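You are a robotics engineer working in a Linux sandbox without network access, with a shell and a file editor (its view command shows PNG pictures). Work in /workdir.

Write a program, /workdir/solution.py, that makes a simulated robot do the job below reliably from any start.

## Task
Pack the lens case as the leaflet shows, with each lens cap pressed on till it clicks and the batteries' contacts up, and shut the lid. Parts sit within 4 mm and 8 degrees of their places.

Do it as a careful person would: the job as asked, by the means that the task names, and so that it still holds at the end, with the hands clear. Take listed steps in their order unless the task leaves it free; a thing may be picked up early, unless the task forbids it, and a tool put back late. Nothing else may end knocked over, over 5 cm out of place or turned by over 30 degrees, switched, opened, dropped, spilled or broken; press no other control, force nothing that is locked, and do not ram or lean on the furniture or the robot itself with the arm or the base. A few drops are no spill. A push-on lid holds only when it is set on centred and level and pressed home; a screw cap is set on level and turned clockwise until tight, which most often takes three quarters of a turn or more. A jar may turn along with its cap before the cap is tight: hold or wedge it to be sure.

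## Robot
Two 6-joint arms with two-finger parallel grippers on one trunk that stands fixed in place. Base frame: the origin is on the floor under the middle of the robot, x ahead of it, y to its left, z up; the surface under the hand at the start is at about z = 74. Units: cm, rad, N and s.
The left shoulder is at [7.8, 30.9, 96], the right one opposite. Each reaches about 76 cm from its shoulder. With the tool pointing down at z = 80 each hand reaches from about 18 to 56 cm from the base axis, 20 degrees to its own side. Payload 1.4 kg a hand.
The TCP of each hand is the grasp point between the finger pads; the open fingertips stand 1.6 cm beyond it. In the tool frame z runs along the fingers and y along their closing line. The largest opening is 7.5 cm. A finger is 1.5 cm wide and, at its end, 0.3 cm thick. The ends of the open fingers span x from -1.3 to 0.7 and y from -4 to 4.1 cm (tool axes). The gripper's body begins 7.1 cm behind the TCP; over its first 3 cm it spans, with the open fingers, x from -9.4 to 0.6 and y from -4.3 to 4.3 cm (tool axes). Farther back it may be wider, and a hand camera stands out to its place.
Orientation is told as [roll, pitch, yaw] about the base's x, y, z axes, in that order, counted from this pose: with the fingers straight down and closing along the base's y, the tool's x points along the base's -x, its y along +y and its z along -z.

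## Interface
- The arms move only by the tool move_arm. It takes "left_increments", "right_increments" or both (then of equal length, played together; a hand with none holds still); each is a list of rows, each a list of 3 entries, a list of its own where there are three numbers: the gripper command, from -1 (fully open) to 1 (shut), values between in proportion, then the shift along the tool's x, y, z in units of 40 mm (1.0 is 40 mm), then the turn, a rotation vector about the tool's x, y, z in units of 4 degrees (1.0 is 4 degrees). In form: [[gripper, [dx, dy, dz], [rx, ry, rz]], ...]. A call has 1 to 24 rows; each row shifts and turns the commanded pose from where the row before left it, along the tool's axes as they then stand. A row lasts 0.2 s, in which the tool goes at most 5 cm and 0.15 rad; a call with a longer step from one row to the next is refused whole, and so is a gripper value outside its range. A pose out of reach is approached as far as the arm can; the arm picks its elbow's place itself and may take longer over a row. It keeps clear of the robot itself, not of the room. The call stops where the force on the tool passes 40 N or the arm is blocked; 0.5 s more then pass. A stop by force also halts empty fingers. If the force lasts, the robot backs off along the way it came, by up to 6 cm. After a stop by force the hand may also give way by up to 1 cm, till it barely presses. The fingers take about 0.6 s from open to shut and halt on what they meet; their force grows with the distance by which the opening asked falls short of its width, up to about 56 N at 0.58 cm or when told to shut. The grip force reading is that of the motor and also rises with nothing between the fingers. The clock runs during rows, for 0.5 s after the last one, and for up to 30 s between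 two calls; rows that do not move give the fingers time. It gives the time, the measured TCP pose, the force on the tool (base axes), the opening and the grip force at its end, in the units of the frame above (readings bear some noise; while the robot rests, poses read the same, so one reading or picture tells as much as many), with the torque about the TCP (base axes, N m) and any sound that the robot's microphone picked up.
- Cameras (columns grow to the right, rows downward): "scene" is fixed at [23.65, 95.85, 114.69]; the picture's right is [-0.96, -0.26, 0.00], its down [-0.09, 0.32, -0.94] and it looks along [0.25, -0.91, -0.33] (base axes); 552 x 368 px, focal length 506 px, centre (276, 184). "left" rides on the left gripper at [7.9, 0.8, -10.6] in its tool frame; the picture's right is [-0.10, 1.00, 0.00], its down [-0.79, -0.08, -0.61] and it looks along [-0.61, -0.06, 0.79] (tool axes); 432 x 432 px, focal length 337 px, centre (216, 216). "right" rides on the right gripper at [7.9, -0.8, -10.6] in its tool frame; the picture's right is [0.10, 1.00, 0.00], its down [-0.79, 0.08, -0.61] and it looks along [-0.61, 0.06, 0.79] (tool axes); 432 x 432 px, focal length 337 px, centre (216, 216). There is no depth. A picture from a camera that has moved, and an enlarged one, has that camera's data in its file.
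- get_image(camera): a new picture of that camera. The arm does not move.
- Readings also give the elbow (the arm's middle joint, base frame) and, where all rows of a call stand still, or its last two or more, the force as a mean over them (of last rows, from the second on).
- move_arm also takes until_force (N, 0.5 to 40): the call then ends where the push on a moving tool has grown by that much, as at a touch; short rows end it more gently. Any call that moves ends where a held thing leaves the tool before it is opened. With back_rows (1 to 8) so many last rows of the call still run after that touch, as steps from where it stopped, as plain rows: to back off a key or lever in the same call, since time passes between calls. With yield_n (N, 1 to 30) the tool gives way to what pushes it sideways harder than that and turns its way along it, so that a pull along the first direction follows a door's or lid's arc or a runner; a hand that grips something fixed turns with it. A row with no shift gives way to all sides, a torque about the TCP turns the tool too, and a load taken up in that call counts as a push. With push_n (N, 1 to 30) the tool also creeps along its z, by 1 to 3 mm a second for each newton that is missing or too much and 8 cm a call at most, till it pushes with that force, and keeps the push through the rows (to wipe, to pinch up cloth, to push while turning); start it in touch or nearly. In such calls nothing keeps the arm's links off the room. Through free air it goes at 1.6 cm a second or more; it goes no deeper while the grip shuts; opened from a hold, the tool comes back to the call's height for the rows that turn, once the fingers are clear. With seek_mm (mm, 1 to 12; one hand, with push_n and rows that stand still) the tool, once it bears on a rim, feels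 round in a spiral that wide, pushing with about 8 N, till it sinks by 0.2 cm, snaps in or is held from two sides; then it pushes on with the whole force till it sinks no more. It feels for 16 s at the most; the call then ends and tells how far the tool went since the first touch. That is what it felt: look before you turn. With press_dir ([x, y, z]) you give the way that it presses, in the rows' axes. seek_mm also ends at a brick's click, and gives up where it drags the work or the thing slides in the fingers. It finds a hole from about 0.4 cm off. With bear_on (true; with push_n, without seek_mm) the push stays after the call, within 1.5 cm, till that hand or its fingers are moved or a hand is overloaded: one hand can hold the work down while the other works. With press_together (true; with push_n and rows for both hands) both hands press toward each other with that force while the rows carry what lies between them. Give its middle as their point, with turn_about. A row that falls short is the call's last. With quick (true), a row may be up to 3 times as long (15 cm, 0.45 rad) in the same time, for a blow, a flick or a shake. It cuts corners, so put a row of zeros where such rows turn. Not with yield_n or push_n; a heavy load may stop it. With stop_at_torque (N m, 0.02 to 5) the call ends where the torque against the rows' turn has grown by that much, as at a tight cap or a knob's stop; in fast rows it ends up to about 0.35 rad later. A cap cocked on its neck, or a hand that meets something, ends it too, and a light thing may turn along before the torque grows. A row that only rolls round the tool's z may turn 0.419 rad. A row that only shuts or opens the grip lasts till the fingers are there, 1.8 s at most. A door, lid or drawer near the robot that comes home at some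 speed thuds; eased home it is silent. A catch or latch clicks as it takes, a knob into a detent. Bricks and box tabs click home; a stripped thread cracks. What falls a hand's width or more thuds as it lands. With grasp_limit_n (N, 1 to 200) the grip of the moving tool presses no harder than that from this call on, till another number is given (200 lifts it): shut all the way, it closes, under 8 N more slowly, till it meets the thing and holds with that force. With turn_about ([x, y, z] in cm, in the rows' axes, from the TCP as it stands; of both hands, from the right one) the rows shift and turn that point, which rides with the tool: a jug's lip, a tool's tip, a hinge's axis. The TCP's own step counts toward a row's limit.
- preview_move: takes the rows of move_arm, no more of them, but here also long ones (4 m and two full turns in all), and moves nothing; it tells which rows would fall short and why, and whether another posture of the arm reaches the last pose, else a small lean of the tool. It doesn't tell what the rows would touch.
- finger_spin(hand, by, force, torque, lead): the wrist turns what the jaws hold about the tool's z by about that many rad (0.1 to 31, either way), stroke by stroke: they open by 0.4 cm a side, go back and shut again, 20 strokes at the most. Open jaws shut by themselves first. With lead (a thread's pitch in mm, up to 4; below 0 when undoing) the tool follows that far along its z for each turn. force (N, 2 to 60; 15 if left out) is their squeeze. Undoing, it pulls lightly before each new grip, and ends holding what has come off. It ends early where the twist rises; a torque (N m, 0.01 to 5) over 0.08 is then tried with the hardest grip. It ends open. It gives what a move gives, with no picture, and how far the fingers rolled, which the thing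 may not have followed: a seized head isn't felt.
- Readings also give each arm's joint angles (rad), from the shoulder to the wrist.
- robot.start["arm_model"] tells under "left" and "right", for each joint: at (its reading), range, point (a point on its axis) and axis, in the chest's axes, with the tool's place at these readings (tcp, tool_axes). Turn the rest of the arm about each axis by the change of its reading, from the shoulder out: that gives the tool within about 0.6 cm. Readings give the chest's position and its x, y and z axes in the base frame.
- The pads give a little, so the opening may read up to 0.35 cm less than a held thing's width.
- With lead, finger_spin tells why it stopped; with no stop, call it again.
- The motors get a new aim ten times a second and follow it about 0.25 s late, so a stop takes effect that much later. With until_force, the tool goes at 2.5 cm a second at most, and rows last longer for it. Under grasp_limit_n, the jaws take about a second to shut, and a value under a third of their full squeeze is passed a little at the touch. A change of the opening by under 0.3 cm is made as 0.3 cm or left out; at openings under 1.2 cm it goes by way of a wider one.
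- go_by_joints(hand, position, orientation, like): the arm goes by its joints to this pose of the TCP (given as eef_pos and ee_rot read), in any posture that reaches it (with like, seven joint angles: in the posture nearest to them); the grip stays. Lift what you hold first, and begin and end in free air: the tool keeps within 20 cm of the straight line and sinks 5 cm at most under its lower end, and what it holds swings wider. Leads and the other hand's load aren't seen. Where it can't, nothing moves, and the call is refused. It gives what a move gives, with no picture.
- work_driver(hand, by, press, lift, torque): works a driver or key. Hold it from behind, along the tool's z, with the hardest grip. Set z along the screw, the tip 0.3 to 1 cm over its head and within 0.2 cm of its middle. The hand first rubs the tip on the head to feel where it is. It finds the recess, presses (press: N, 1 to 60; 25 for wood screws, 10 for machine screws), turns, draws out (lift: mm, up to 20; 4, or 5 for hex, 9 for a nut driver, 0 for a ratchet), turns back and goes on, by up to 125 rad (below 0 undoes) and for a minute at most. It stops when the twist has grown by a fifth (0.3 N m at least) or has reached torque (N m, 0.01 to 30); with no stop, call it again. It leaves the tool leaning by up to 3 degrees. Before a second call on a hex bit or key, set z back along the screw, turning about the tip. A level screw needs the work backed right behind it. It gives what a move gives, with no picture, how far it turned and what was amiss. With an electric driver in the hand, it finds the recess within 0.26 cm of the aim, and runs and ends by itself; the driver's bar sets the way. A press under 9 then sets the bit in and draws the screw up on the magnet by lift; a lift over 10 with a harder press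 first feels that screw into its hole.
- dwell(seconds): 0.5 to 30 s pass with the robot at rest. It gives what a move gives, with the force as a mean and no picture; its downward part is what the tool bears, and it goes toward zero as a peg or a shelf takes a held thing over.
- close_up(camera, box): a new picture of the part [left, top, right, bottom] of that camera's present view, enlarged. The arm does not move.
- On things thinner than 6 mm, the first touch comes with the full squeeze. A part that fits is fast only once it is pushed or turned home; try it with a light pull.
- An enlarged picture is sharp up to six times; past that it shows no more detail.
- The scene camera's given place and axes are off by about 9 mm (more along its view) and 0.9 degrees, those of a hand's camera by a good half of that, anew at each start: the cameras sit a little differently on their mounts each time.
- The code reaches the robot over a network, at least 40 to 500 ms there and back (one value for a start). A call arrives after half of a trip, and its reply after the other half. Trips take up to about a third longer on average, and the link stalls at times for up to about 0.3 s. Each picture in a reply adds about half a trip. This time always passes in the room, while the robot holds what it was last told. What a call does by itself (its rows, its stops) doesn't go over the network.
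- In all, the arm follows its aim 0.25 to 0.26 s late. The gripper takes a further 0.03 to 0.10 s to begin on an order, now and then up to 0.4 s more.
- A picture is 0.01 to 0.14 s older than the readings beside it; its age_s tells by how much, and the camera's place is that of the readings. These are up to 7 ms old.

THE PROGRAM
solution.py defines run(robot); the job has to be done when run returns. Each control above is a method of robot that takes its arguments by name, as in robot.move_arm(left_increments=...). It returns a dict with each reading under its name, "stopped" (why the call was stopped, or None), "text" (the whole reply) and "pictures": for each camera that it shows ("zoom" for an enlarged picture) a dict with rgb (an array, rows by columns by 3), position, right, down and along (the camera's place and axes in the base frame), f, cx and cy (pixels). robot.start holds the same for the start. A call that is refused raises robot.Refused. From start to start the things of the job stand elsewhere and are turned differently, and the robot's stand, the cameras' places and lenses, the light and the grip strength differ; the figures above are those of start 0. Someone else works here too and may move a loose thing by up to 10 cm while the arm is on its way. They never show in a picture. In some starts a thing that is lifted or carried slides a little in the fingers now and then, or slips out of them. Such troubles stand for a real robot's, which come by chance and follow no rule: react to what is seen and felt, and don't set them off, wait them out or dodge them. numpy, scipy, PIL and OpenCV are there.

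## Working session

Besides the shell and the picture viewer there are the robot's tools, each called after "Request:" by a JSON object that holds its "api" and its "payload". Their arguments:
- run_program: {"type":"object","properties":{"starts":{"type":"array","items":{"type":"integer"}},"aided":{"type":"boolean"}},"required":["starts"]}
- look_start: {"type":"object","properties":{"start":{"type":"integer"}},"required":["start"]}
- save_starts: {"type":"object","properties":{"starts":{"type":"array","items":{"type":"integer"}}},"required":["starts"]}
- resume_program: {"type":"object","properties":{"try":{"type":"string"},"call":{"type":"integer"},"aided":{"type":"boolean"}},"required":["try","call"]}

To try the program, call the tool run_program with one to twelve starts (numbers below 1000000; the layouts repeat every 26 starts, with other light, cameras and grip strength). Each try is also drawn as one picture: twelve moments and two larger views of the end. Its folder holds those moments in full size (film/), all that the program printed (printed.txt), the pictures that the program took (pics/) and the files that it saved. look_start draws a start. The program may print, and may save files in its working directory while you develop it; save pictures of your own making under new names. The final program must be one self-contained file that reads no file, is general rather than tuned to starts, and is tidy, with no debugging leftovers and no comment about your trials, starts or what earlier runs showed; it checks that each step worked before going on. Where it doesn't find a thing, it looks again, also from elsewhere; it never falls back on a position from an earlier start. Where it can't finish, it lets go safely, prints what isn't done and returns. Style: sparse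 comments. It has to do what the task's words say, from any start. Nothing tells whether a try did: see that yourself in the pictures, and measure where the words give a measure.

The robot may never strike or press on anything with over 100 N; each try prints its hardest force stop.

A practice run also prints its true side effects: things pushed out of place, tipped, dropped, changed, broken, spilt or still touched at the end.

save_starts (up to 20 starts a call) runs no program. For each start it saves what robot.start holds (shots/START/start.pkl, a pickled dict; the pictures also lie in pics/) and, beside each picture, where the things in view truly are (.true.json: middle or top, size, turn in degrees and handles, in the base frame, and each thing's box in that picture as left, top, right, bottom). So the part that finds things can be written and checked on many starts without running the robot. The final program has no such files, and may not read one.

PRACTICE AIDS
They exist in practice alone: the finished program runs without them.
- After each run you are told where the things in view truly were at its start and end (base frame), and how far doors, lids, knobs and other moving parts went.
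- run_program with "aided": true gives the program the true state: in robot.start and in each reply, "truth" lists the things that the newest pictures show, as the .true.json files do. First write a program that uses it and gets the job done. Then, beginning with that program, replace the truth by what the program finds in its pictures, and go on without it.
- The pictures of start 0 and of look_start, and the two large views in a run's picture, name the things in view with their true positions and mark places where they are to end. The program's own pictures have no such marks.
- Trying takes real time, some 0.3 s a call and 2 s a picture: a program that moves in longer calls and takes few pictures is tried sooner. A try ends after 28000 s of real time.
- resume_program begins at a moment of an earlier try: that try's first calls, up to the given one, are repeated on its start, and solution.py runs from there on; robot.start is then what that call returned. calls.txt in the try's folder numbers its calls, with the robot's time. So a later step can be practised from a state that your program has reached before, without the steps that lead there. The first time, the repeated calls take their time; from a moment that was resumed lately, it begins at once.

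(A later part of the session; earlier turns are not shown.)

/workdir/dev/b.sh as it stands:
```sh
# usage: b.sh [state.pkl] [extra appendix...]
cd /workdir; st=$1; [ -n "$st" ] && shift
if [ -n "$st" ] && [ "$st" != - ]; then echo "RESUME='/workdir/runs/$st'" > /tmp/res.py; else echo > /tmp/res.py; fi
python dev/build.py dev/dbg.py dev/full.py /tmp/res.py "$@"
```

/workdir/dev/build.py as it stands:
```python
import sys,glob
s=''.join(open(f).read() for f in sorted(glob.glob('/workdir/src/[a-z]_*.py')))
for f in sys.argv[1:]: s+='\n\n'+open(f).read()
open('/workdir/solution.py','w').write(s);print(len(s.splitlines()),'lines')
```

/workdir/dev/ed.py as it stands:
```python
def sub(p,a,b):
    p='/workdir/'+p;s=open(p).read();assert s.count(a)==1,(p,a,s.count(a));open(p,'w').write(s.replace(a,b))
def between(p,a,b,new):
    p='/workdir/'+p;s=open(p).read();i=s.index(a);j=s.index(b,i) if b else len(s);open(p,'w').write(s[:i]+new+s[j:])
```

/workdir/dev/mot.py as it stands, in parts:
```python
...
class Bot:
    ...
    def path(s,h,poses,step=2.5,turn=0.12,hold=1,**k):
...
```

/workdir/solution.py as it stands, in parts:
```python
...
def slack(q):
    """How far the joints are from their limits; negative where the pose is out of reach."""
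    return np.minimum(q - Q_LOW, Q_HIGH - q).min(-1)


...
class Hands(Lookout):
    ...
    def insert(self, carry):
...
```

Request:
{"api": "run_program", "payload": {"starts": [8,9,13,16,17,18,19,20], "aided": true}}

```text
start 8: the program ran to its end; ended at 100 s after 59 calls; force stops 0; side effects: none; picture: runs/030_start8/film.png
truly, at the start (base frame, cm): lens case middle [59.4, 3.4, 75.9], turned -5.0 degrees; red-ringed lens middle [31.5, 15.7, 76.4], turned -158.0 degrees; yellow-ringed lens middle [46.4, 49.7, 76.6], turned -121.0 degrees; green-ringed lens middle [33.9, 25.7, 76.7], turned -17.0 degrees; white-ringed lens middle [36.7, 34.6, 76.9], turned -147.0 degrees; orange filter middle [50.5, 25.1, 77.1], turned -107.0 degrees; blue filter middle [53.0, 33.1, 77.1], turned -107.0 degrees; grey filter middle [51.8, 29.1, 77.1], turned -107.0 degrees; camera battery middle [46.3, -29.7, 76.6], turned 165.0 degrees; camera battery middle [40.8, -20.2, 76.6], turned -10.0 degrees; red lens cap middle [33.7, -10.3, 74.7], turned -172.0 degrees; yellow lens cap middle [54.9, -22.6, 74.7], turned 157.0 degrees; green lens cap middle [32.5, 1.7, 74.7], turned 11.0 degrees; white lens cap middle [59.4, -12.7, 74.7], turned 127.0 degrees; filter rack middle [51.8, 29.1, 75.0], turned -107.0 degrees; lens case lid middle [60.8, 19.2, 85.5], turned to 107.7 degrees (shut 0.0, open 108.0)
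truly, at the end (base frame, cm): lens case middle [59.4, 3.4, 75.9], turned -5.0 degrees; red-ringed lens middle [31.5, 15.7, 76.4], turned -158.0 degrees; yellow-ringed lens middle [46.4, 49.7, 76.6], turned -121.0 degrees; green-ringed lens middle [33.9, 25.7, 76.7], turned -17.0 degrees; white-ringed lens middle [36.7, 34.6, 76.9], turned -147.0 degrees; orange filter middle [50.5, 25.1, 77.1], turned -107.0 degrees; blue filter middle [53.0, 33.1, 77.1], turned -107.0 degrees; grey filter middle [51.8, 29.1, 77.1], turned -107.0 degrees; camera battery middle [46.3, -29.7, 76.6], turned 165.0 degrees; camera battery middle [40.8, -20.2, 76.6], turned -10.0 degrees; red lens cap middle [33.7, -10.3, 74.7], turned -172.0 degrees; yellow lens cap middle [54.9, -22.6, 74.7], turned 157.0 degrees; green lens cap middle [32.5, 1.7, 74.7], turned 11.0 degrees; white lens cap middle [59.4, -12.7, 74.7], turned 127.0 degrees; lens case lid middle [60.8, 19.2, 85.5], turned to 107.7 degrees (shut 0.0, open 108.0); filter rack middle [51.8, 29.1, 75.0], turned -107.0 degrees
truly, parts that move: lens case lid turns from 0 (shut) to 108 (open) degrees: 107.7 at the start, 107.7 to 107.7 on the way, 107.7 at the end
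Traceback (most recent call last):
  File "solution.py", line 2162, in run
    try: _run(SPY)
         ~~~~^^^^^
  File "solution.py", line 2025, in run
    packer.pack()
    ~~~~~~~~~~~^^
  File "solution.py", line 1959, in pack
    self.survey()
    ~~~~~~~~~~~^^
  File "solution.py", line 1196, in survey
    self.use(arm)
    ~~~~~~~~^^^^^
  File "solution.py", line 1168, in use
    arm.other.travel(arm.other.park)
    ~~~~~~~~~~~~~~~~^^^^^^^^^^^^^^^^
  File "solution.py", line 1098, in travel
    path, poses = self.route(goal, solids), []
                  ~~~~~~~~~~^^^^^^^^^^^^^^
  File "solution.py", line 1081, in route
    for via in list(lifts[slack(lifts) > 0]) * (spread == 7) + vias:
               ~~~~~~~~~~~~~~~~~~~~~~~~~~~~~~^~~~~~~~~~~~~~~
TypeError: can't multiply sequence by non-int of type 'numpy.bool'

start 9: the program ran to its end; ended at 116 s after 66 calls; force stops 0; side effects: none; picture: runs/030_start9/film.png
truly, at the start (base frame, cm): lens case middle [43.5, -7.8, 75.9], turned -174.0 degrees; red-ringed lens middle [44.9, 19.7, 76.4], turned 67.0 degrees; yellow-ringed lens middle [41.3, 28.6, 76.6], turned 88.0 degrees; green-ringed lens middle [45.7, 10.9, 76.7], turned -89.0 degrees; white-ringed lens middle [62.0, 18.0, 76.9], turned 27.0 degrees; orange filter middle [58.5, 30.4, 77.1], turned -66.0 degrees; blue filter middle [55.0, 38.1, 77.1], turned -66.0 degrees; grey filter middle [56.8, 34.3, 77.1], turned -66.0 degrees; camera battery middle [33.8, -39.6, 76.6], turned 102.0 degrees; camera battery middle [40.8, -38.7, 76.6], turned 98.0 degrees; red lens cap middle [65.5, -33.1, 74.7], turned 123.0 degrees; yellow lens cap middle [46.8, -25.0, 74.7], turned 31.0 degrees; green lens cap middle [54.9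, -30.9, 74.7], turned 112.0 degrees; white lens cap middle [32.3, -23.9, 74.7], turned 114.0 degrees; lens case lid middle [45.1, -23.6, 85.5], turned to 108.0 degrees (shut 0.0, open 108.0); filter rack middle [56.8, 34.3, 75.0], turned -66.0 degrees
truly, at the end (base frame, cm): lens case middle [43.5, -7.8, 75.9], turned -174.0 degrees; red-ringed lens middle [44.9, 19.7, 76.4], turned 67.0 degrees; yellow-ringed lens middle [41.3, 28.6, 76.6], turned 88.0 degrees; green-ringed lens middle [45.7, 10.9, 76.7], turned -89.0 degrees; white-ringed lens middle [62.0, 18.0, 76.9], turned 27.0 degrees; orange filter middle [58.5, 30.4, 77.1], turned -66.0 degrees; blue filter middle [55.0, 38.1, 77.1], turned -66.0 degrees; grey filter middle [56.8, 34.3, 77.1], turned -66.0 degrees; camera battery middle [33.8, -39.6, 76.6], turned 102.0 degrees; camera battery middle [40.8, -38.7, 76.6], turned 98.0 degrees; red lens cap middle [65.5, -33.1, 74.7], turned 123.0 degrees; yellow lens cap middle [46.8, -25.0, 74.7], turned 31.0 degrees; green lens cap middle [54.9, -30.9, 74.7], turned 112.0 degrees; white lens cap middle [32.3, -23.9, 74.7], turned 114.0 degrees; lens case lid middle [45.1, -23.6, 85.5], turned to 108.0 degrees (shut 0.0, open 108.0)
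truly, parts that move: lens case lid turns from 0 (shut) to 108 (open) degrees: 108 at the start, 108 to 108 on the way, 108 at the end
Traceback (most recent call last):
  File "solution.py", line 2162, in run
    try: _run(SPY)
         ~~~~^^^^^
  File "solution.py", line 2025, in run
    packer.pack()
    ~~~~~~~~~~~^^
  File "solution.py", line 1959, in pack
    self.survey()
    ~~~~~~~~~~~^^
  File "solution.py", line 1201, in survey
    self.search([t for t in world.parts if t.kind != 'filter'] + [world.rack], views, looks=8)
    ~~~~~~~~~~~^^^^^^^^^^^^^^^^^^^^^^^^^^^^^^^^^^^^^^^^^^^^^^^^^^^^^^^^^^^^^^^^^^^^^^^^^^^^^^^
  File "solution.py", line 2086, in new
    r=old(s,*a,**k);after(s,r,*a,**k);return r
  File "solution.py", line 1230, in search
    if votes < 0.9 and not self.confirm(thing):
                           ~~~~~~~~~~~~^^^^^^^
  File "solution.py", line 1257, in confirm
    if self.view_of(arm, thing.solid().corners(), (thing,), 24) and self.inspect(arm, thing) is not None:
       ~~~~~~~~~~~~^^^^^^^^^^^^^^^^^^^^^^^^^^^^^^^^^^^^^^^^^^^^
  File "solution.py", line 1212, in view_of
    return [self.view(arm)] if arm.go_to_best(q, np.where(shown > 0.25, cost, np.inf)) else []
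                               ~~~~~~~~~~~~~~^^^^^^^^^^^^^^^^^^^^^^^^^^^^^^^^^^^^^^^^^
  File "solution.py", line 1143, in go_to_best
    self.route(goal, self.obstacles())
    ~~~~~~~~~~^^^^^^^^^^^^^^^^^^^^^^^^
  File "solution.py", line 1081, in route
    for via in list(lifts[slack(lifts) > 0]) * (spread == 7) + vias:
               ~~~~~~~~~~~~~~~~~~~~~~~~~~~~~~^~~~~~~~~~~~~~~
TypeError: can't multiply sequence by non-int of type 'numpy.bool'

start 13: the program ran to its end; ended at 200 s after 111 calls; force stops 0; side effects: none; picture: runs/030_start13/film.png
truly, at the start (base frame, cm): lens case middle [37.9, -1.2, 75.9], turned -77.0 degrees; red-ringed lens middle [29.1, 23.8, 76.4], turned -82.0 degrees; yellow-ringed lens middle [48.3, 41.9, 76.6], turned -88.0 degrees; green-ringed lens middle [40.1, 42.2, 76.7], turned 168.0 degrees; white-ringed lens middle [34.1, 33.1, 76.9], turned 91.0 degrees; orange filter middle [42.7, 25.8, 77.1], turned -100.0 degrees; blue filter middle [44.2, 34.1, 77.1], turned -100.0 degrees; grey filter middle [43.4, 29.9, 77.1], turned -100.0 degrees; camera battery middle [42.2, -27.4, 76.6], turned 55.0 degrees; camera battery middle [32.6, -24.4, 76.6], turned 66.0 degrees; red lens cap middle [56.7, -21.4, 74.7], turned -127.0 degrees; yellow lens cap middle [29.4, -40.4, 74.7], turned 49.0 degrees; green lens cap middle [25.4, -26.0, 74.7], turned 149.0 degrees; white lens cap middle [61.7, -1.8, 74.7], turned 107.0 degrees; filter rack middle [43.4, 29.9, 75.0], turned -100.0 degrees; lens case lid middle [53.4, 2.5, 85.5], turned to 108.0 degrees (shut 0.0, open 108.0)
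truly, at the end (base frame, cm): lens case middle [37.9, -1.2, 75.9], turned -77.0 degrees; red-ringed lens middle [29.1, 23.8, 76.4], turned -82.0 degrees; yellow-ringed lens middle [48.3, 41.9, 76.6], turned -88.0 degrees; green-ringed lens middle [40.1, 42.2, 76.7], turned 168.0 degrees; white-ringed lens middle [34.1, 33.1, 76.9], turned 91.0 degrees; orange filter middle [42.7, 25.8, 77.1], turned -100.0 degrees; blue filter middle [44.2, 34.1, 77.1], turned -100.0 degrees; grey filter middle [43.4, 29.9, 77.1], turned -100.0 degrees; camera battery middle [42.2, -27.4, 76.6], turned 55.0 degrees; camera battery middle [32.6, -24.4, 76.6], turned 66.0 degrees; yellow lens cap middle [29.4, -40.4, 74.7], turned 49.0 degrees; green lens cap middle [25.4, -26.0, 74.7], turned 149.0 degrees; white lens cap middle [61.7, -1.8, 74.7], turned 107.0 degrees; filter rack middle [43.4, 29.9, 75.0], turned -100.0 degrees; lens case lid middle [53.4, 2.5, 85.5], turned to 108.0 degrees (shut 0.0, open 108.0)
truly, parts that move: lens case lid turns from 0 (shut) to 108 (open) degrees: 108 at the start, 108 to 108 on the way, 108 at the end
Traceback (most recent call last):
  File "solution.py", line 2162, in run
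    try: _run(SPY)
         ~~~~^^^^^
  File "solution.py", line 2025, in run
    packer.pack()
    ~~~~~~~~~~~^^
  File "solution.py", line 1959, in pack
    self.survey()
    ~~~~~~~~~~~^^
  File "solution.py", line 1201, in survey
    self.search([t for t in world.parts if t.kind != 'filter'] + [world.rack], views, looks=8)
    ~~~~~~~~~~~^^^^^^^^^^^^^^^^^^^^^^^^^^^^^^^^^^^^^^^^^^^^^^^^^^^^^^^^^^^^^^^^^^^^^^^^^^^^^^^
  File "solution.py", line 2086, in new
    r=old(s,*a,**k);after(s,r,*a,**k);return r
  File "solution.py", line 1236, in search
    views = self.view_most(wanted) if left else []
            ~~~~~~~~~~~~~~^^^^^^^^
  File "solution.py", line 1251, in view_most
    return [self.view(arm)] if arm.go_to_best(q, -gain) else []
                               ~~~~~~~~~~~~~~^^^^^^^^^^
  File "solution.py", line 1143, in go_to_best
    self.route(goal, self.obstacles())
    ~~~~~~~~~~^^^^^^^^^^^^^^^^^^^^^^^^
  File "solution.py", line 1081, in route
    for via in list(lifts[slack(lifts) > 0]) * (spread == 7) + vias:
               ~~~~~~~~~~~~~~~~~~~~~~~~~~~~~~^~~~~~~~~~~~~~~
TypeError: can't multiply sequence by non-int of type 'numpy.bool'

start 16: the program ran to its end; ended at 137 s after 78 calls; force stops 0; side effects: lens is still touched; picture: runs/030_start16/film.png
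truly, at the start (base frame, cm): lens case middle [38.8, -2.3, 75.9], turned -104.0 degrees; red-ringed lens middle [27.8, 24.4, 76.4], turned 178.0 degrees; yellow-ringed lens middle [35.0, 34.2, 76.6], turned -160.0 degrees; green-ringed lens middle [25.9, 35.7, 76.7], turned 19.0 degrees; white-ringed lens middle [39.0, 20.0, 76.9], turned 9.0 degrees; orange filter middle [43.6, 27.4, 77.1], turned -92.0 degrees; blue filter middle [43.9, 35.8, 77.1], turned -92.0 degrees; grey filter middle [43.8, 31.6, 77.1], turned -92.0 degrees; camera battery middle [35.6, -24.8, 76.6], turned -180.0 degrees; camera battery middle [61.6, -28.3, 76.6], turned 155.0 degrees; red lens cap middle [68.6, -30.8, 74.7], turned -11.0 degrees; yellow lens cap middle [54.6, -30.7, 74.7], turned 176.0 degrees; green lens cap middle [29.3, -41.4, 74.7], turned -11.0 degrees; white lens cap middle [26.0, -28.7, 74.7], turned -28.0 degrees; lens case lid middle [54.2, -6.2, 85.5], turned to 108.0 degrees (shut 0.0, open 108.0); filter rack middle [43.8, 31.6, 75.0], turned -92.0 degrees
truly, at the end (base frame, cm): lens case middle [38.8, -2.3, 75.9], turned -104.0 degrees; red-ringed lens middle [27.8, 24.4, 76.4], turned 178.0 degrees; yellow-ringed lens middle [34.7, 34.1, 78.4], turned -161.0 degrees; green-ringed lens middle [32.3, 28.1, 76.7], turned 17.0 degrees; white-ringed lens middle [39.0, 20.0, 76.9], turned 9.0 degrees; orange filter middle [43.6, 27.4, 77.1], turned -92.0 degrees; blue filter middle [43.9, 35.8, 77.1], turned -92.0 degrees; grey filter middle [43.8, 31.6, 77.1], turned -92.0 degrees; camera battery middle [35.6, -24.8, 76.6], turned -180.0 degrees; camera battery middle [61.6, -28.3, 76.6], turned 155.0 degrees; red lens cap middle [68.6, -30.8, 74.7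], turned -11.0 degrees; yellow lens cap middle [54.6, -30.7, 74.7], turned 176.0 degrees; green lens cap middle [29.3, -41.4, 74.7], turned -11.0 degrees; white lens cap middle [26.0, -28.7, 74.7], turned -28.0 degrees; filter rack middle [43.8, 31.6, 75.0], turned -92.0 degrees; leaflet middle [73.3, 33.4, 87.3], turned -76.0 degrees
truly, parts that move: lens case lid turns from 0 (shut) to 108 (open) degrees: 108 at the start, 108 to 108 on the way, 108 at the end
Traceback (most recent call last):
  File "solution.py", line 2162, in run
    try: _run(SPY)
         ~~~~^^^^^
  File "solution.py", line 2025, in run
    packer.pack()
    ~~~~~~~~~~~^^
  File "solution.py", line 1965, in pack
    self.step()
    ~~~~~~~~~^^
  File "solution.py", line 1994, in step
    (self.drag if isinstance(self.move, Drag) else self.carry)(self.move)
    ~~~~~~~~~~~~~~~~~~~~~~~~~~~~~~~~~~~~~~~~~~~~~~~~~~~~~~~~~~^^^^^^^^^^^
  File "solution.py", line 1639, in carry
    (self.set_down if carry.seat is None else self.insert)(carry)
    ~~~~~~~~~~~~~~~~~~~~~~~~~~~~~~~~~~~~~~~~~~~~~~~~~~~~~~^^^^^^^
  File "solution.py", line 1556, in insert
    arm.travel(arm.joints(target(rise(part))))
    ~~~~~~~~~~^^^^^^^^^^^^^^^^^^^^^^^^^^^^^^^^
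  File "solution.py", line 1098, in travel
    path, poses = self.route(goal, solids), []
                  ~~~~~~~~~~^^^^^^^^^^^^^^
  File "solution.py", line 1081, in route
    for via in list(lifts[slack(lifts) > 0]) * (spread == 7) + vias:
               ~~~~~~~~~~~~~~~~~~~~~~~~~~~~~~^~~~~~~~~~~~~~~
TypeError: can't multiply sequence by non-int of type 'numpy.bool'

start 17: the program ran to its end; ended at 76 s after 59 calls; force stops 0; side effects: none; picture: runs/030_start17/film.png
truly, at the start (base frame, cm): lens case middle [47.9, 6.6, 75.9], turned 13.0 degrees; red-ringed lens middle [52.5, 51.3, 76.4], turned 87.0 degrees; yellow-ringed lens middle [32.0, 38.6, 76.6], turned 73.0 degrees; green-ringed lens middle [42.3, 24.0, 76.7], turned -1.0 degrees; white-ringed lens middle [48.6, 41.7, 76.9], turned 18.0 degrees; orange filter middle [58.6, 30.0, 77.1], turned -81.0 degrees; blue filter middle [57.3, 38.3, 77.1], turned -81.0 degrees; grey filter middle [58.0, 34.1, 77.1], turned -81.0 degrees; camera battery middle [55.3, -16.4, 76.6], turned -127.0 degrees; camera battery middle [48.9, -13.0, 76.6], turned -147.0 degrees; red lens cap middle [56.0, -27.4, 74.7], turned -2.0 degrees; yellow lens cap middle [39.9, -13.6, 74.7], turned -59.0 degrees; green lens cap middle [45.4, -26.4, 74.7], turned -27.0 degrees; white lens cap middle [33.5, -23.3, 74.7], turned -110.0 degrees; lens case lid middle [44.4, 22.1, 85.5], turned to 108.0 degrees (shut 0.0, open 108.0); filter rack middle [58.0, 34.1, 75.0], turned -81.0 degrees
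truly, at the end (base frame, cm): lens case middle [47.9, 6.6, 75.9], turned 13.0 degrees; red-ringed lens middle [52.5, 51.3, 76.4], turned 87.0 degrees; yellow-ringed lens middle [32.0, 38.6, 76.6], turned 73.0 degrees; green-ringed lens middle [42.3, 24.0, 76.7], turned -1.0 degrees; white-ringed lens middle [48.6, 41.7, 76.9], turned 18.0 degrees; orange filter middle [58.6, 30.0, 77.1], turned -81.0 degrees; blue filter middle [57.3, 38.3, 77.1], turned -81.0 degrees; grey filter middle [58.0, 34.1, 77.1], turned -81.0 degrees; camera battery middle [55.3, -16.4, 76.6], turned -127.0 degrees; camera battery middle [48.9, -13.0, 76.6], turned -147.0 degrees; red lens cap middle [56.0, -27.4, 74.7], turned -2.0 degrees; yellow lens cap middle [39.9, -13.6, 74.7], turned -59.0 degrees; green lens cap middle [45.4, -26.4, 74.7], turned -27.0 degrees; white lens cap middle [33.5, -23.3, 74.7], turned -110.0 degrees; lens case lid middle [44.4, 22.1, 85.5], turned to 108.0 degrees (shut 0.0, open 108.0); filter rack middle [58.0, 34.1, 75.0], turned -81.0 degrees
truly, parts that move: lens case lid turns from 0 (shut) to 108 (open) degrees: 108 at the start, 108 to 108 on the way, 108 at the end
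Traceback (most recent call last):
  File "solution.py", line 2162, in run
    try: _run(SPY)
         ~~~~^^^^^
  File "solution.py", line 2025, in run
    packer.pack()
    ~~~~~~~~~~~^^
  File "solution.py", line 1959, in pack
    self.survey()
    ~~~~~~~~~~~^^
  File "solution.py", line 1196, in survey
    self.use(arm)
    ~~~~~~~~^^^^^
  File "solution.py", line 1168, in use
    arm.other.travel(arm.other.park)
    ~~~~~~~~~~~~~~~~^^^^^^^^^^^^^^^^
  File "solution.py", line 1098, in travel
    path, poses = self.route(goal, solids), []
                  ~~~~~~~~~~^^^^^^^^^^^^^^
  File "solution.py", line 1081, in route
    for via in list(lifts[slack(lifts) > 0]) * (spread == 7) + vias:
               ~~~~~~~~~~~~~~~~~~~~~~~~~~~~~~^~~~~~~~~~~~~~~
TypeError: can't multiply sequence by non-int of type 'numpy.bool'

start 18: the program ran to its end; ended at 123 s after 67 calls; force stops 0; side effects: none; picture: runs/030_start18/film.png
truly, at the start (base frame, cm): lens case middle [44.7, -8.2, 75.9], turned 180.0 degrees; red-ringed lens middle [38.6, 24.4, 76.4], turned -122.0 degrees; yellow-ringed lens middle [41.8, 13.1, 76.6], turned -30.0 degrees; green-ringed lens middle [67.9, -0.6, 76.7], turned 40.0 degrees; white-ringed lens middle [53.8, 29.4, 76.9], turned -4.0 degrees; orange filter middle [55.7, 14.3, 77.1], turned -86.0 degrees; blue filter middle [55.1, 22.7, 77.1], turned -86.0 degrees; grey filter middle [55.4, 18.5, 77.1], turned -86.0 degrees; camera battery middle [29.0, -25.8, 76.6], turned -120.0 degrees; red lens cap middle [32.3, -37.6, 74.7], turned 64.0 degrees; yellow lens cap middle [65.9, -48.7, 74.7], turned 176.0 degrees; green lens cap middle [48.2, -40.2, 74.7], turned -167.0 degrees; white lens cap middle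 [64.5, -33.2, 74.7], turned -80.0 degrees; lens case lid middle [44.7, -24.0, 85.5], turned to 108.0 degrees (shut 0.0, open 108.0); filter rack middle [55.4, 18.5, 75.0], turned -86.0 degrees
truly, at the end (base frame, cm): lens case middle [44.7, -8.2, 75.9], turned 180.0 degrees; red-ringed lens middle [38.6, 24.4, 76.4], turned -122.0 degrees; yellow-ringed lens middle [41.8, 13.1, 76.6], turned -30.0 degrees; green-ringed lens middle [67.9, -0.6, 76.7], turned 40.0 degrees; white-ringed lens middle [53.8, 29.4, 76.9], turned -4.0 degrees; orange filter middle [55.7, 14.3, 77.1], turned -86.0 degrees; blue filter middle [55.1, 22.7, 77.1], turned -86.0 degrees; grey filter middle [55.4, 18.5, 77.1], turned -86.0 degrees; red lens cap middle [32.3, -37.6, 74.7], turned 64.0 degrees; yellow lens cap middle [65.9, -48.7, 74.7], turned 176.0 degrees; green lens cap middle [48.2, -40.2, 74.7], turned -167.0 degrees; white lens cap middle [64.5, -33.2, 74.7], turned -80.0 degrees; lens case lid middle [44.7, -24.0, 85.5], turned to 108.0 degrees (shut 0.0, open 108.0); filter rack middle [55.4, 18.5, 75.0], turned -86.0 degrees
truly, parts that move: lens case lid turns from 0 (shut) to 108 (open) degrees: 108 at the start, 108 to 108 on the way, 108 at the end
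Traceback (most recent call last):
  File "solution.py", line 2162, in run
    try: _run(SPY)
         ~~~~^^^^^
  File "solution.py", line 2025, in run
    packer.pack()
    ~~~~~~~~~~~^^
  File "solution.py", line 1965, in pack
    self.step()
    ~~~~~~~~~^^
  File "solution.py", line 1990, in step
    self.swing(self.move)
    ~~~~~~~~~~^^^^^^^^^^^
  File "solution.py", line 1697, in swing
    arm.travel(arm.joints(tools[0] @ shift(z=-5)))
    ~~~~~~~~~~^^^^^^^^^^^^^^^^^^^^^^^^^^^^^^^^^^^^
  File "solution.py", line 1098, in travel
    path, poses = self.route(goal, solids), []
                  ~~~~~~~~~~^^^^^^^^^^^^^^
  File "solution.py", line 1081, in route
    for via in list(lifts[slack(lifts) > 0]) * (spread == 7) + vias:
               ~~~~~~~~~~~~~~~~~~~~~~~~~~~~~~^~~~~~~~~~~~~~~
TypeError: can't multiply sequence by non-int of type 'numpy.bool'

start 19: the program ran to its end; ended at 42 s after 39 calls; force stops 0; side effects: none; picture: runs/030_start19/film.png
truly, at the start (base frame, cm): lens case middle [39.1, -1.7, 75.9], turned -96.0 degrees; red-ringed lens middle [40.5, 24.0, 76.4], turned -159.0 degrees; yellow-ringed lens middle [32.1, 24.3, 76.6], turned 109.0 degrees; green-ringed lens middle [48.8, 27.5, 76.7], turned -178.0 degrees; white-ringed lens middle [58.4, 38.4, 76.9], turned -144.0 degrees; orange filter middle [57.6, 21.8, 77.1], turned -97.0 degrees; blue filter middle [58.6, 30.1, 77.1], turned -97.0 degrees; grey filter middle [58.1, 26.0, 77.1], turned -97.0 degrees; camera battery middle [36.0, -22.4, 76.6], turned 58.0 degrees; camera battery middle [38.8, -31.6, 76.6], turned -41.0 degrees; red lens cap middle [67.1, -20.6, 74.7], turned -122.0 degrees; yellow lens cap middle [50.7, -27.0, 74.7], turned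 14.0 degrees; green lens cap middle [36.2, -38.8, 74.7], turned -105.0 degrees; lens case lid middle [54.9, -3.5, 85.5], turned to 108.0 degrees (shut 0.0, open 108.0); filter rack middle [58.1, 26.0, 75.0], turned -97.0 degrees
truly, at the end (base frame, cm): lens case middle [39.1, -1.7, 75.9], turned -96.0 degrees; red-ringed lens middle [40.5, 24.0, 76.4], turned -159.0 degrees; yellow-ringed lens middle [32.1, 24.3, 76.6], turned 109.0 degrees; green-ringed lens middle [48.8, 27.5, 76.7], turned -178.0 degrees; white-ringed lens middle [58.4, 38.4, 76.9], turned -144.0 degrees; orange filter middle [57.6, 21.8, 77.1], turned -97.0 degrees; blue filter middle [58.6, 30.1, 77.1], turned -97.0 degrees; grey filter middle [58.1, 26.0, 77.1], turned -97.0 degrees; camera battery middle [36.0, -22.4, 76.6], turned 58.0 degrees; camera battery middle [38.8, -31.6, 76.6], turned -41.0 degrees; yellow lens cap middle [50.7, -27.0, 74.7], turned 14.0 degrees; green lens cap middle [36.2, -38.8, 74.7], turned -105.0 degrees; lens case lid middle [54.9, -3.5, 85.5], turned to 108.0 degrees (shut 0.0, open 108.0); filter rack middle [58.1, 26.0, 75.0], turned -97.0 degrees
truly, parts that move: lens case lid turns from 0 (shut) to 108 (open) degrees: 108 at the start, 108 to 108 on the way, 108 at the end
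Traceback (most recent call last):
  File "solution.py", line 2162, in run
    try: _run(SPY)
         ~~~~^^^^^
  File "solution.py", line 2025, in run
    packer.pack()
    ~~~~~~~~~~~^^
  File "solution.py", line 1959, in pack
    self.survey()
    ~~~~~~~~~~~^^
  File "solution.py", line 1183, in survey
    arm.travel(np.array(q) * [arm.side, 1, 1, 1, arm.side, arm.side])
    ~~~~~~~~~~^^^^^^^^^^^^^^^^^^^^^^^^^^^^^^^^^^^^^^^^^^^^^^^^^^^^^^^
  File "solution.py", line 1098, in travel
    path, poses = self.route(goal, solids), []
                  ~~~~~~~~~~^^^^^^^^^^^^^^
  File "solution.py", line 1081, in route
    for via in list(lifts[slack(lifts) > 0]) * (spread == 7) + vias:
               ~~~~~~~~~~~~~~~~~~~~~~~~~~~~~~^~~~~~~~~~~~~~~
TypeError: can't multiply sequence by non-int of type 'numpy.bool'

start 20: the program ran to its end; ended at 189 s after 93 calls; force stops 0; side effects: lens is still touched; picture: runs/030_start20/film.png
truly, at the start (base frame, cm): lens case middle [58.8, -6.1, 75.9], turned -17.0 degrees; red-ringed lens middle [42.6, 21.3, 76.4], turned 71.0 degrees; yellow-ringed lens middle [57.5, 42.1, 76.6], turned 55.0 degrees; green-ringed lens middle [35.4, 29.7, 76.7], turned 165.0 degrees; white-ringed lens middle [36.6, 40.4, 76.9], turned -1.0 degrees; orange filter middle [55.6, 21.0, 77.1], turned -93.0 degrees; blue filter middle [56.1, 29.4, 77.1], turned -93.0 degrees; grey filter middle [55.9, 25.2, 77.1], turned -93.0 degrees; camera battery middle [55.6, -30.9, 76.6], turned 13.0 degrees; camera battery middle [37.3, -21.1, 76.6], turned 116.0 degrees; red lens cap middle [37.4, -28.8, 74.7], turned 12.0 degrees; yellow lens cap middle [60.4, -37.9, 74.7], turned 96.0 degrees; green lens cap middle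 [44.9, -37.9, 74.7], turned 117.0 degrees; white lens cap middle [45.9, -28.1, 74.7], turned 36.0 degrees; filter rack middle [55.9, 25.2, 75.0], turned -93.0 degrees
truly, at the end (base frame, cm): lens case middle [55.8, -7.7, 75.9], turned -24.0 degrees; red-ringed lens middle [41.9, 21.4, 77.8], turned 71.0 degrees; yellow-ringed lens middle [57.5, 42.1, 76.6], turned 55.0 degrees; green-ringed lens middle [35.4, 29.7, 76.7], turned 165.0 degrees; white-ringed lens middle [36.6, 40.4, 76.9], turned -1.0 degrees; orange filter middle [55.6, 21.0, 77.1], turned -93.0 degrees; blue filter middle [56.1, 29.4, 77.1], turned -93.0 degrees; grey filter middle [55.9, 25.2, 77.1], turned -93.0 degrees; camera battery middle [55.6, -30.9, 76.6], turned 13.0 degrees; camera battery middle [37.3, -21.1, 76.6], turned 116.0 degrees; red lens cap middle [37.4, -28.8, 74.7], turned 12.0 degrees; yellow lens cap middle [60.4, -37.9, 74.7], turned 96.0 degrees; green lens cap middle [44.9, -37.9, 74.7], turned 117.0 degrees; white lens cap middle [45.9, -28.1, 74.7], turned 36.0 degrees; filter rack middle [55.9, 25.2, 75.0], turned -93.0 degrees; lens case lid middle [62.4, 6.7, 85.5], turned to 108.0 degrees (shut 0.0, open 108.0)
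truly, parts that move: lens case lid turns from 0 (shut) to 108 (open) degrees: 108 at the start, 108 to 108 on the way, 108 at the end
Traceback (most recent call last):
  File "solution.py", line 2162, in run
    try: _run(SPY)
         ~~~~^^^^^
  File "solution.py", line 2025, in run
    packer.pack()
    ~~~~~~~~~~~^^
  File "solution.py", line 1965, in pack
    self.step()
    ~~~~~~~~~^^
  File "solution.py", line 1994, in step
    (self.drag if isinstance(self.move, Drag) else self.carry)(self.move)
    ~~~~~~~~~~~~~~~~~~~~~~~~~~~~~~~~~~~~~~~~~~~~~~~~~~~~~~~~~~^^^^^^^^^^^
  File "solution.py", line 1639, in carry
    (self.set_down if carry.seat is None else self.insert)(carry)
    ~~~~~~~~~~~~~~~~~~~~~~~~~~~~~~~~~~~~~~~~~~~~~~~~~~~~~~^^^^^^^
  File "solution.py", line 1556, in insert
    arm.travel(arm.joints(target(rise(part))))
    ~~~~~~~~~~^^^^^^^^^^^^^^^^^^^^^^^^^^^^^^^^
  File "solution.py", line 1098, in travel
    path, poses = self.route(goal, solids), []
                  ~~~~~~~~~~^^^^^^^^^^^^^^
  File "solution.py", line 1081, in route
    for via in list(lifts[slack(lifts) > 0]) * (spread == 7) + vias:
               ~~~~~~~~~~~~~~~~~~~~~~~~~~~~~~^~~~~~~~~~~~~~~
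TypeError: can't multiply sequence by non-int of type 'numpy.bool'
```

```bash
cd /workdir; python - <<'E'
import sys;sys.path.insert(0,'dev')
from ed import *
sub('src/f_arm.py',"for via in list(lifts[slack(lifts) > 0]) * (spread == 7) + vias:","for via in list(lifts[(slack(lifts) > 0) & (spread == 7)]) + vias:")
E
rm -rf runs/030_*; bash dev/b.sh; python -m pyflakes solution.py 2>&1 | head -3; du -sh runs; df -h /workdir | tail -1
```

```text
2173 lines
python3.13: No module named pyflakes
2.7G	runs
/dev/vda        252G  4.3G   77G   6% /
```

Request:
{"api": "run_program", "payload": {"starts": [8], "aided": true}}

```text
start 8: the program ran to its end; ended at 1938 s after 931 calls; force stops 0; side effects: none; picture: runs/031_start8/film.png
truly, at the start (base frame, cm): lens case middle [59.4, 3.4, 75.9], turned -5.0 degrees; red-ringed lens middle [31.5, 15.7, 76.4], turned -158.0 degrees; yellow-ringed lens middle [46.4, 49.7, 76.6], turned -121.0 degrees; green-ringed lens middle [33.9, 25.7, 76.7], turned -17.0 degrees; white-ringed lens middle [36.7, 34.6, 76.9], turned -147.0 degrees; orange filter middle [50.5, 25.1, 77.1], turned -107.0 degrees; blue filter middle [53.0, 33.1, 77.1], turned -107.0 degrees; grey filter middle [51.8, 29.1, 77.1], turned -107.0 degrees; camera battery middle [46.3, -29.7, 76.6], turned 165.0 degrees; camera battery middle [40.8, -20.2, 76.6], turned -10.0 degrees; red lens cap middle [33.7, -10.3, 74.7], turned -172.0 degrees; yellow lens cap middle [54.9, -22.6, 74.7], turned 157.0 degrees; green lens cap middle [32.5, 1.7, 74.7], turned 11.0 degrees; white lens cap middle [59.4, -12.7, 74.7], turned 127.0 degrees; filter rack middle [51.8, 29.1, 75.0], turned -107.0 degrees; lens case lid middle [60.8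, 19.2, 85.5], turned to 107.7 degrees (shut 0.0, open 108.0)
truly, at the end (base frame, cm): lens case middle [53.5, -3.4, 75.9], turned 6.0 degrees; camera battery middle [57.3, -5.7, 77.4], turned -174.0 degrees; camera battery middle [64.1, -5.0, 77.4], turned 6.0 degrees
truly, parts that move: lens case lid turns from 0 (shut) to 108 (open) degrees: 107.7 at the start, -0 to 108 on the way, -0 at the end
the case is not where it was
the case is not where it was
the white lens has slipped out
the case is not where it was
the case is not where it was
the case is not where it was
the case is not where it was
the white cap is not where it was
the case is not where it was
the case is not where it was
the case is not where it was
the case is not where it was
the grey filter has moved
```

```bash
cd /workdir; grep -v '  hold\|refit\|  seat' runs/031_start8/log.txt | cut -c1-170 | head -120
```

```text
[70 160s]   search True [] leaflet True
[70 160s]   table [ 26.   -31.87  77.22  51.9 ] cal [-0.26  0.36 -0.25 -4.97  0.74  3.7  -0.95 -0.1   0.1   0.21  0.22 -0.   -0.24 -0.16  0.14  0.49 -0.34 -0.41 -0.04  0.
 -0.46  0.32 -0.03]
[70 160s] MOVE white cap right tilt 24 cost 8.8 from [ 60.64 -13.3 ] err 0.07 aside [ 35.53 -29.36]
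[88 209s] MOVE drag left [-3.42  4.2 ] [-0.71 -0.71] 11 from [60.94  4.15] -5 to [54.13 -2.81] 8
[111 271s]   case [54.49 -2.67] 5 (array([53.36, -2.11]), 6)
[111 271s] MOVE yellow lens left tilt 24 cost 1.8 from [47.91 49.35] err 0.22 SEAT
[124 305s]   sight unseen 0 est [-0.47  0.44  6.74] TRUE [-0.48  0.44  6.7 ] yaw 0 tilt [1]
[127 309s]   sight unseen 0 est [-0.09  0.19  4.01] TRUE [0.08 0.08 3.9 ] yaw 0 tilt [0]
[135 324s]   IN True h 0.08 [-1.  -0.8  0.6] TRUE [ 0.07 -0.02  0.  ] yaw 0 tilt [1]
[139 329s] MOVE red lens left tilt 8 cost 2.1 from [32.57 15.27] err 0.42 SEAT
[156 365s]   sight unseen 0 est [ 0.07 -0.32  6.83] TRUE [ 0.11 -0.26  6.9 ] yaw 0 tilt [1]
[159 369s]   sight unseen 0 est [0.22 0.06 4.31] TRUE [0.25 0.13 4.3 ] yaw 0 tilt [0]
[162 378s]   IN True h -0.09 [ 0.1 -0.5  2.2] TRUE [-0.06  0.06  0.  ] yaw 0 tilt [0]
[166 383s] MOVE green lens left tilt 32 cost 3.4 from [35.35 25.27] err 0.13 SEAT
[179 414s]   sight unseen 1 est [-0.09  0.34  6.9 ] TRUE [-0.61  0.69  6.2 ] yaw 0 tilt [2]
[184 420s]   sight unseen 2 est [ 0.18 -0.03  3.85] TRUE [-0.16  0.24  3.6 ] yaw 0 tilt [0]
[184 420s] !! the case is not where it was
[184 420s] RECOVER
[200 458s]   case [54.44 -2.88] 5 (array([53.36, -2.11]), 6)
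[200 458s] MOVE green lens left tilt 32 cost 3.3 from [42.52 22.94] err 0.37 SEAT
[215 490s]   sight unseen 1 est [-0.57  0.87  5.75] TRUE [-0.91  0.72  5.6 ] yaw 0 tilt [3]
[222 500s]   sight unseen 2 est [ 0.29 -0.14  4.22] TRUE [-0.51 -0.22  4.1 ] yaw 0 tilt [0]
[222 500s] !! the case is not where it was
[222 500s] RECOVER
[237 535s]   case [54.39 -2.83] 5 (array([53.36, -2.11]), 6)
[237 535s] MOVE white lens left tilt 0 cost 6.2 from [38.15 34.2 ] err 0.12 aside [33.64 31.33]
[259 576s] MOVE white lens right tilt 48 cost 4.9 from [33.71 31.31] err 0.32 SEAT
[269 602s] TEXT stopped in row 6 (right hand): the held thing left the tool; the commanded pose is now the measured one
[269 602s] STOP stopped in row 6 (right hand): the held thing left the tool; the commanded pose is now the measured one
[269 602s] !! the white lens has slipped out
[269 602s] RECOVER
[278 619s]   search True [] leaflet True
[278 619s] MOVE white lens right tilt 48 cost 5.0 from [33.48 30.27] err 0.19 SEAT
[295 656s]   sight unseen 1 est [-0.44  0.53  7.17] TRUE [-0.93  0.16  6.8 ] yaw 0 tilt [2]
[298 660s]   sight unseen 1 est [-0.45 -0.12  3.38] TRUE [-0.68 -0.27  3.5 ] yaw 0 tilt [1]
[301 670s]   IN True h -0.08 [-0.9 -0.9 -0.7] TRUE [ 0.04 -0.14  0.  ] yaw 0 tilt [1]
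[305 674s] MOVE green lens left tilt 32 cost 3.2 from [42.07 22.58] err 0.16 SEAT
[318 707s]   sight unseen 1 est [0.26 0.12 6.99] TRUE [-0.44  0.47  6.6 ] yaw 0 tilt [0]
[324 715s]   sight unseen 2 est [0.11 0.1  3.88] TRUE [-0.47  0.17  3.7 ] yaw 0 tilt [1]
[324 715s] !! the case is not where it was
[324 715s] RECOVER
[339 749s]   case [54.45 -2.86] 5 (array([53.36, -2.11]), 6)
[339 749s] MOVE green lens left tilt 32 cost 3.2 from [43.56 22.98] err 0.29 SEAT
[352 780s]   sight unseen 1 est [-0.94  0.88  5.17] TRUE [ 1.67 -1.46 10.4 ] yaw 0 tilt [6]
[361 792s]   sight unseen 2 est [0.1  0.03 4.05] TRUE [-0.7 -0.1  3.8] yaw 0 tilt [1]
[361 792s] !! the case is not where it was
[361 792s] RECOVER
[376 826s]   case [54.55 -2.78] 5 (array([53.36, -2.11]), 6)
[376 826s] MOVE green lens left tilt 32 cost 3.2 from [42.03 23.54] err 0.27 SEAT
[388 856s]   sight unseen 0 est [-0.18 -0.42  8.08] TRUE [-0.79  0.01  7.2 ] yaw 0 tilt [1]
[396 867s]   sight unseen 0 est [0.16 0.17 3.56] TRUE [-0.06  0.23  3.6 ] yaw 0 tilt [1]
[400 877s]   IN True h -0.16 [-3.5  2.6 -0.4] TRUE [ 0.1  -0.19  0.  ] yaw 0 tilt [1]
[404 882s] MOVE red cap left tilt 8 cost 1.8 from [ 35.07 -10.81] err 0.18 SEAT
[416 906s]   sight unseen 0 est [0.25 0.02 3.22] TRUE [0.25 0.13 3.3 ] yaw 0 tilt [1]
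[420 911s]   sight unseen 0 est [0.03 0.23 1.99] TRUE [-0.03  0.36  2.  ] yaw 0 tilt [1]
[428 925s] TEXT heard: snap
[428 925s]   IN True h -0.14 [-1.1  1.   9.5] TRUE [-0.06  0.06  0.  ] yaw 0 tilt [0]
[432 931s] MOVE yellow cap right tilt 16 cost 2.5 from [ 56.08 -23.35] err 0.17 SEAT
[444 960s]   sight unseen 0 est [ 0.41 -0.13  4.04] TRUE [ 0.46 -0.16  4.  ] yaw 0 tilt [1]
[450 968s]   sight unseen 0 est [0.05 0.06 2.17] TRUE [ 0.17 -0.03  2.1 ] yaw 0 tilt [0]
[455 980s] TEXT heard: snap
[455 980s]   IN True h -0.21 [-4.  -2.2  9.5] TRUE [-0.04 -0.11  0.  ] yaw 0 tilt [1]
[459 986s] MOVE green cap right tilt 32 cost 3.8 from [33.57  1.46] err 0.29 SEAT
[470 1010s]   sight unseen 0 est [-0.12  0.42  3.21] TRUE [-0.05  0.33  3.2 ] yaw 0 tilt [0]
[475 1016s]   sight unseen 0 est [ 0.04 -0.07  2.1 ] TRUE [ 0.1  -0.19  2.1 ] yaw 0 tilt [0]
[480 1029s] TEXT heard: snap
[480 1029s]   IN True h -0.29 [ 0.4  0.5 11.2] TRUE [-0.   -0.18  0.  ] yaw 0 tilt [1]
[484 1037s] MOVE white cap right tilt 48 cost 6.2 from [ 35.44 -29.27] err 0.27 SEAT
[500 1067s]   sight unseen 1 est [-0.05 -0.74  3.39] TRUE [ 0.29 -0.67  3.2 ] yaw 0 tilt [0]
[503 1071s]   sight unseen 2 est [-0.   -0.12  2.18] TRUE [0.36 0.02 2.  ] yaw 0 tilt [1]
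[503 1071s] !! the case is not where it was
[503 1071s] RECOVER
[517 1099s]   case [54.48 -2.52] 5 (array([53.36, -2.11]), 6)
[517 1099s] MOVE white cap right tilt 48 cost 5.9 from [ 51.81 -18.95] err 0.41 SEAT
[530 1124s]   sight unseen 1 est [ 0.37 -0.3   3.49] TRUE [ 0.25 -0.07  3.1 ] yaw 0 tilt [1]
[535 1130s]   sight unseen 2 est [0.08 0.13 2.12] TRUE [-0.13  0.18  1.8 ] yaw 0 tilt [1]
[535 1130s] !! the case is not where it was
[535 1130s] RECOVER
[548 1156s] !! the white cap is not where it was
[548 1156s] RECOVER
[553 1166s]   case [54.5  -2.48] 5 (array([53.36, -2.11]), 6)
[558 1175s]   search True [] leaflet True
[558 1175s] MOVE white cap right tilt 48 cost 6.0 from [ 51.1  -20.46] err 0.29 SEAT
[569 1198s]   sight unseen 1 est [-0.51  0.22  3.71] TRUE [-0.11  0.37  3.5 ] yaw 0 tilt [1]
[572 1202s]   sight unseen 2 est [ 0.49 -0.06  2.09] TRUE [0.39 0.32 1.8 ] yaw 0 tilt [1]
[572 1202s] !! the case is not where it was
[572 1202s] RECOVER
[586 1232s]   case [54.62 -2.75] 5 (array([53.36, -2.11]), 6)
[586 1232s] MOVE white cap right tilt 48 cost 5.8 from [ 52.78 -21.  ] err 0.3 SEAT
[598 1258s]   sight unseen 1 est [-0.29 -0.25  3.6 ] TRUE [ 0.04 -0.14  3.6 ] yaw 0 tilt [1]
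[603 1264s]   sight unseen 2 est [0.05 0.18 2.21] TRUE [0.17 0.14 2.1 ] yaw 0 tilt [5]
[603 1264s] !! the case is not where it was
[603 1264s] RECOVER
[617 1294s]   case [54.58 -2.57] 5 (array([53.36, -2.11]), 6)
[617 1294s] MOVE white cap right tilt 48 cost 6.3 from [ 55.06 -21.09] err 0.44 SEAT
[629 1320s]   sight unseen 1 est [-0.22  0.04  4.23] TRUE [0.16 0.04 4.  ] yaw 0 tilt [1]
[632 1324s]   sight unseen 2 est [-0.16  0.18  1.78] TRUE [0.18 0.24 1.6 ] yaw 0 tilt [1]
[632 1324s] !! the case is not where it was
[632 1324s] RECOVER
[647 1353s]   case [54.67 -2.65] 5 (array([53.36, -2.11]), 6)
[647 1353s] MOVE white cap right tilt 48 cost 6.4 from [ 52.1 -19. ] err 0.21 SEAT
[659 1377s]   sight unseen 1 est [-0.24 -0.25  3.9 ] TRUE [ 0.13 -0.25  3.8 ] yaw 0 tilt [0]
[662 1381s]   sight unseen 2 est [-0.31 -0.1   1.94] TRUE [ 0.25 -0.07  1.9 ] yaw 0 tilt [1]
[662 1381s] !! the case is not where it was
[662 1381s] RECOVER
[676 1410s]   case [54.5  -2.56] 5 (array([53.36, -2.11]), 6)
[676 1410s] MOVE white cap right tilt 48 cost 6.4 from [ 55.84 -20.44] err 0.34 SEAT
[688 1434s]   sight unseen 0 est [-0.06  0.2   3.31] TRUE [0.17 0.14 3.2 ] yaw 0 tilt [1]
[692 1439s]   sight unseen 1 est [-0.2   0.04  2.2 ] TRUE [0.16 0.04 2.  ] yaw 0 tilt [0]
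[703 1476s] STOP stopped in row 3 (right hand): the arm was blocked; the commanded pose is now the measured one
[703 1476s]   IN False h 2.11 [ 0.6 -0.8 -0.3] TRUE [1.3  0.33 1.6 ] yaw 0 tilt [9]
[710 1482s]   sight unseen 2 est [-0.07 -0.21  1.88] TRUE [ 0.24 -0.16  1.6 ] yaw 0 tilt [3]
[717 1499s] TEXT heard: snap
[717 1499s] STOP stopped in row 17 (right hand): the arm was blocked; the commanded pose is now the measured one
[717 1499s]   IN True h 0.27 [ 2.4  0.9 -1.5] TRUE [ 0.15 -0.05  0.  ] yaw 0 tilt [2]
[721 1504s] MOVE orange filter left tilt 24 cost 2.6 from [52.1  24.86] err 0.29 SEAT
[735 1540s]   sight unseen 0 est [0.47 0.07 6.74] TRUE [0.4  0.25 6.8 ] yaw 0 tilt [2]
[738 1544s]   sight unseen 0 est [-0.1  -0.09  4.2 ] TRUE [-0.22  0.01  4.3 ] yaw 0 tilt [1]
[742 1554s]   IN True h -0.11 [ 0.2 -0.9  3.4] TRUE [-0.04 -0.11  0.  ] yaw 0 tilt [1]
```

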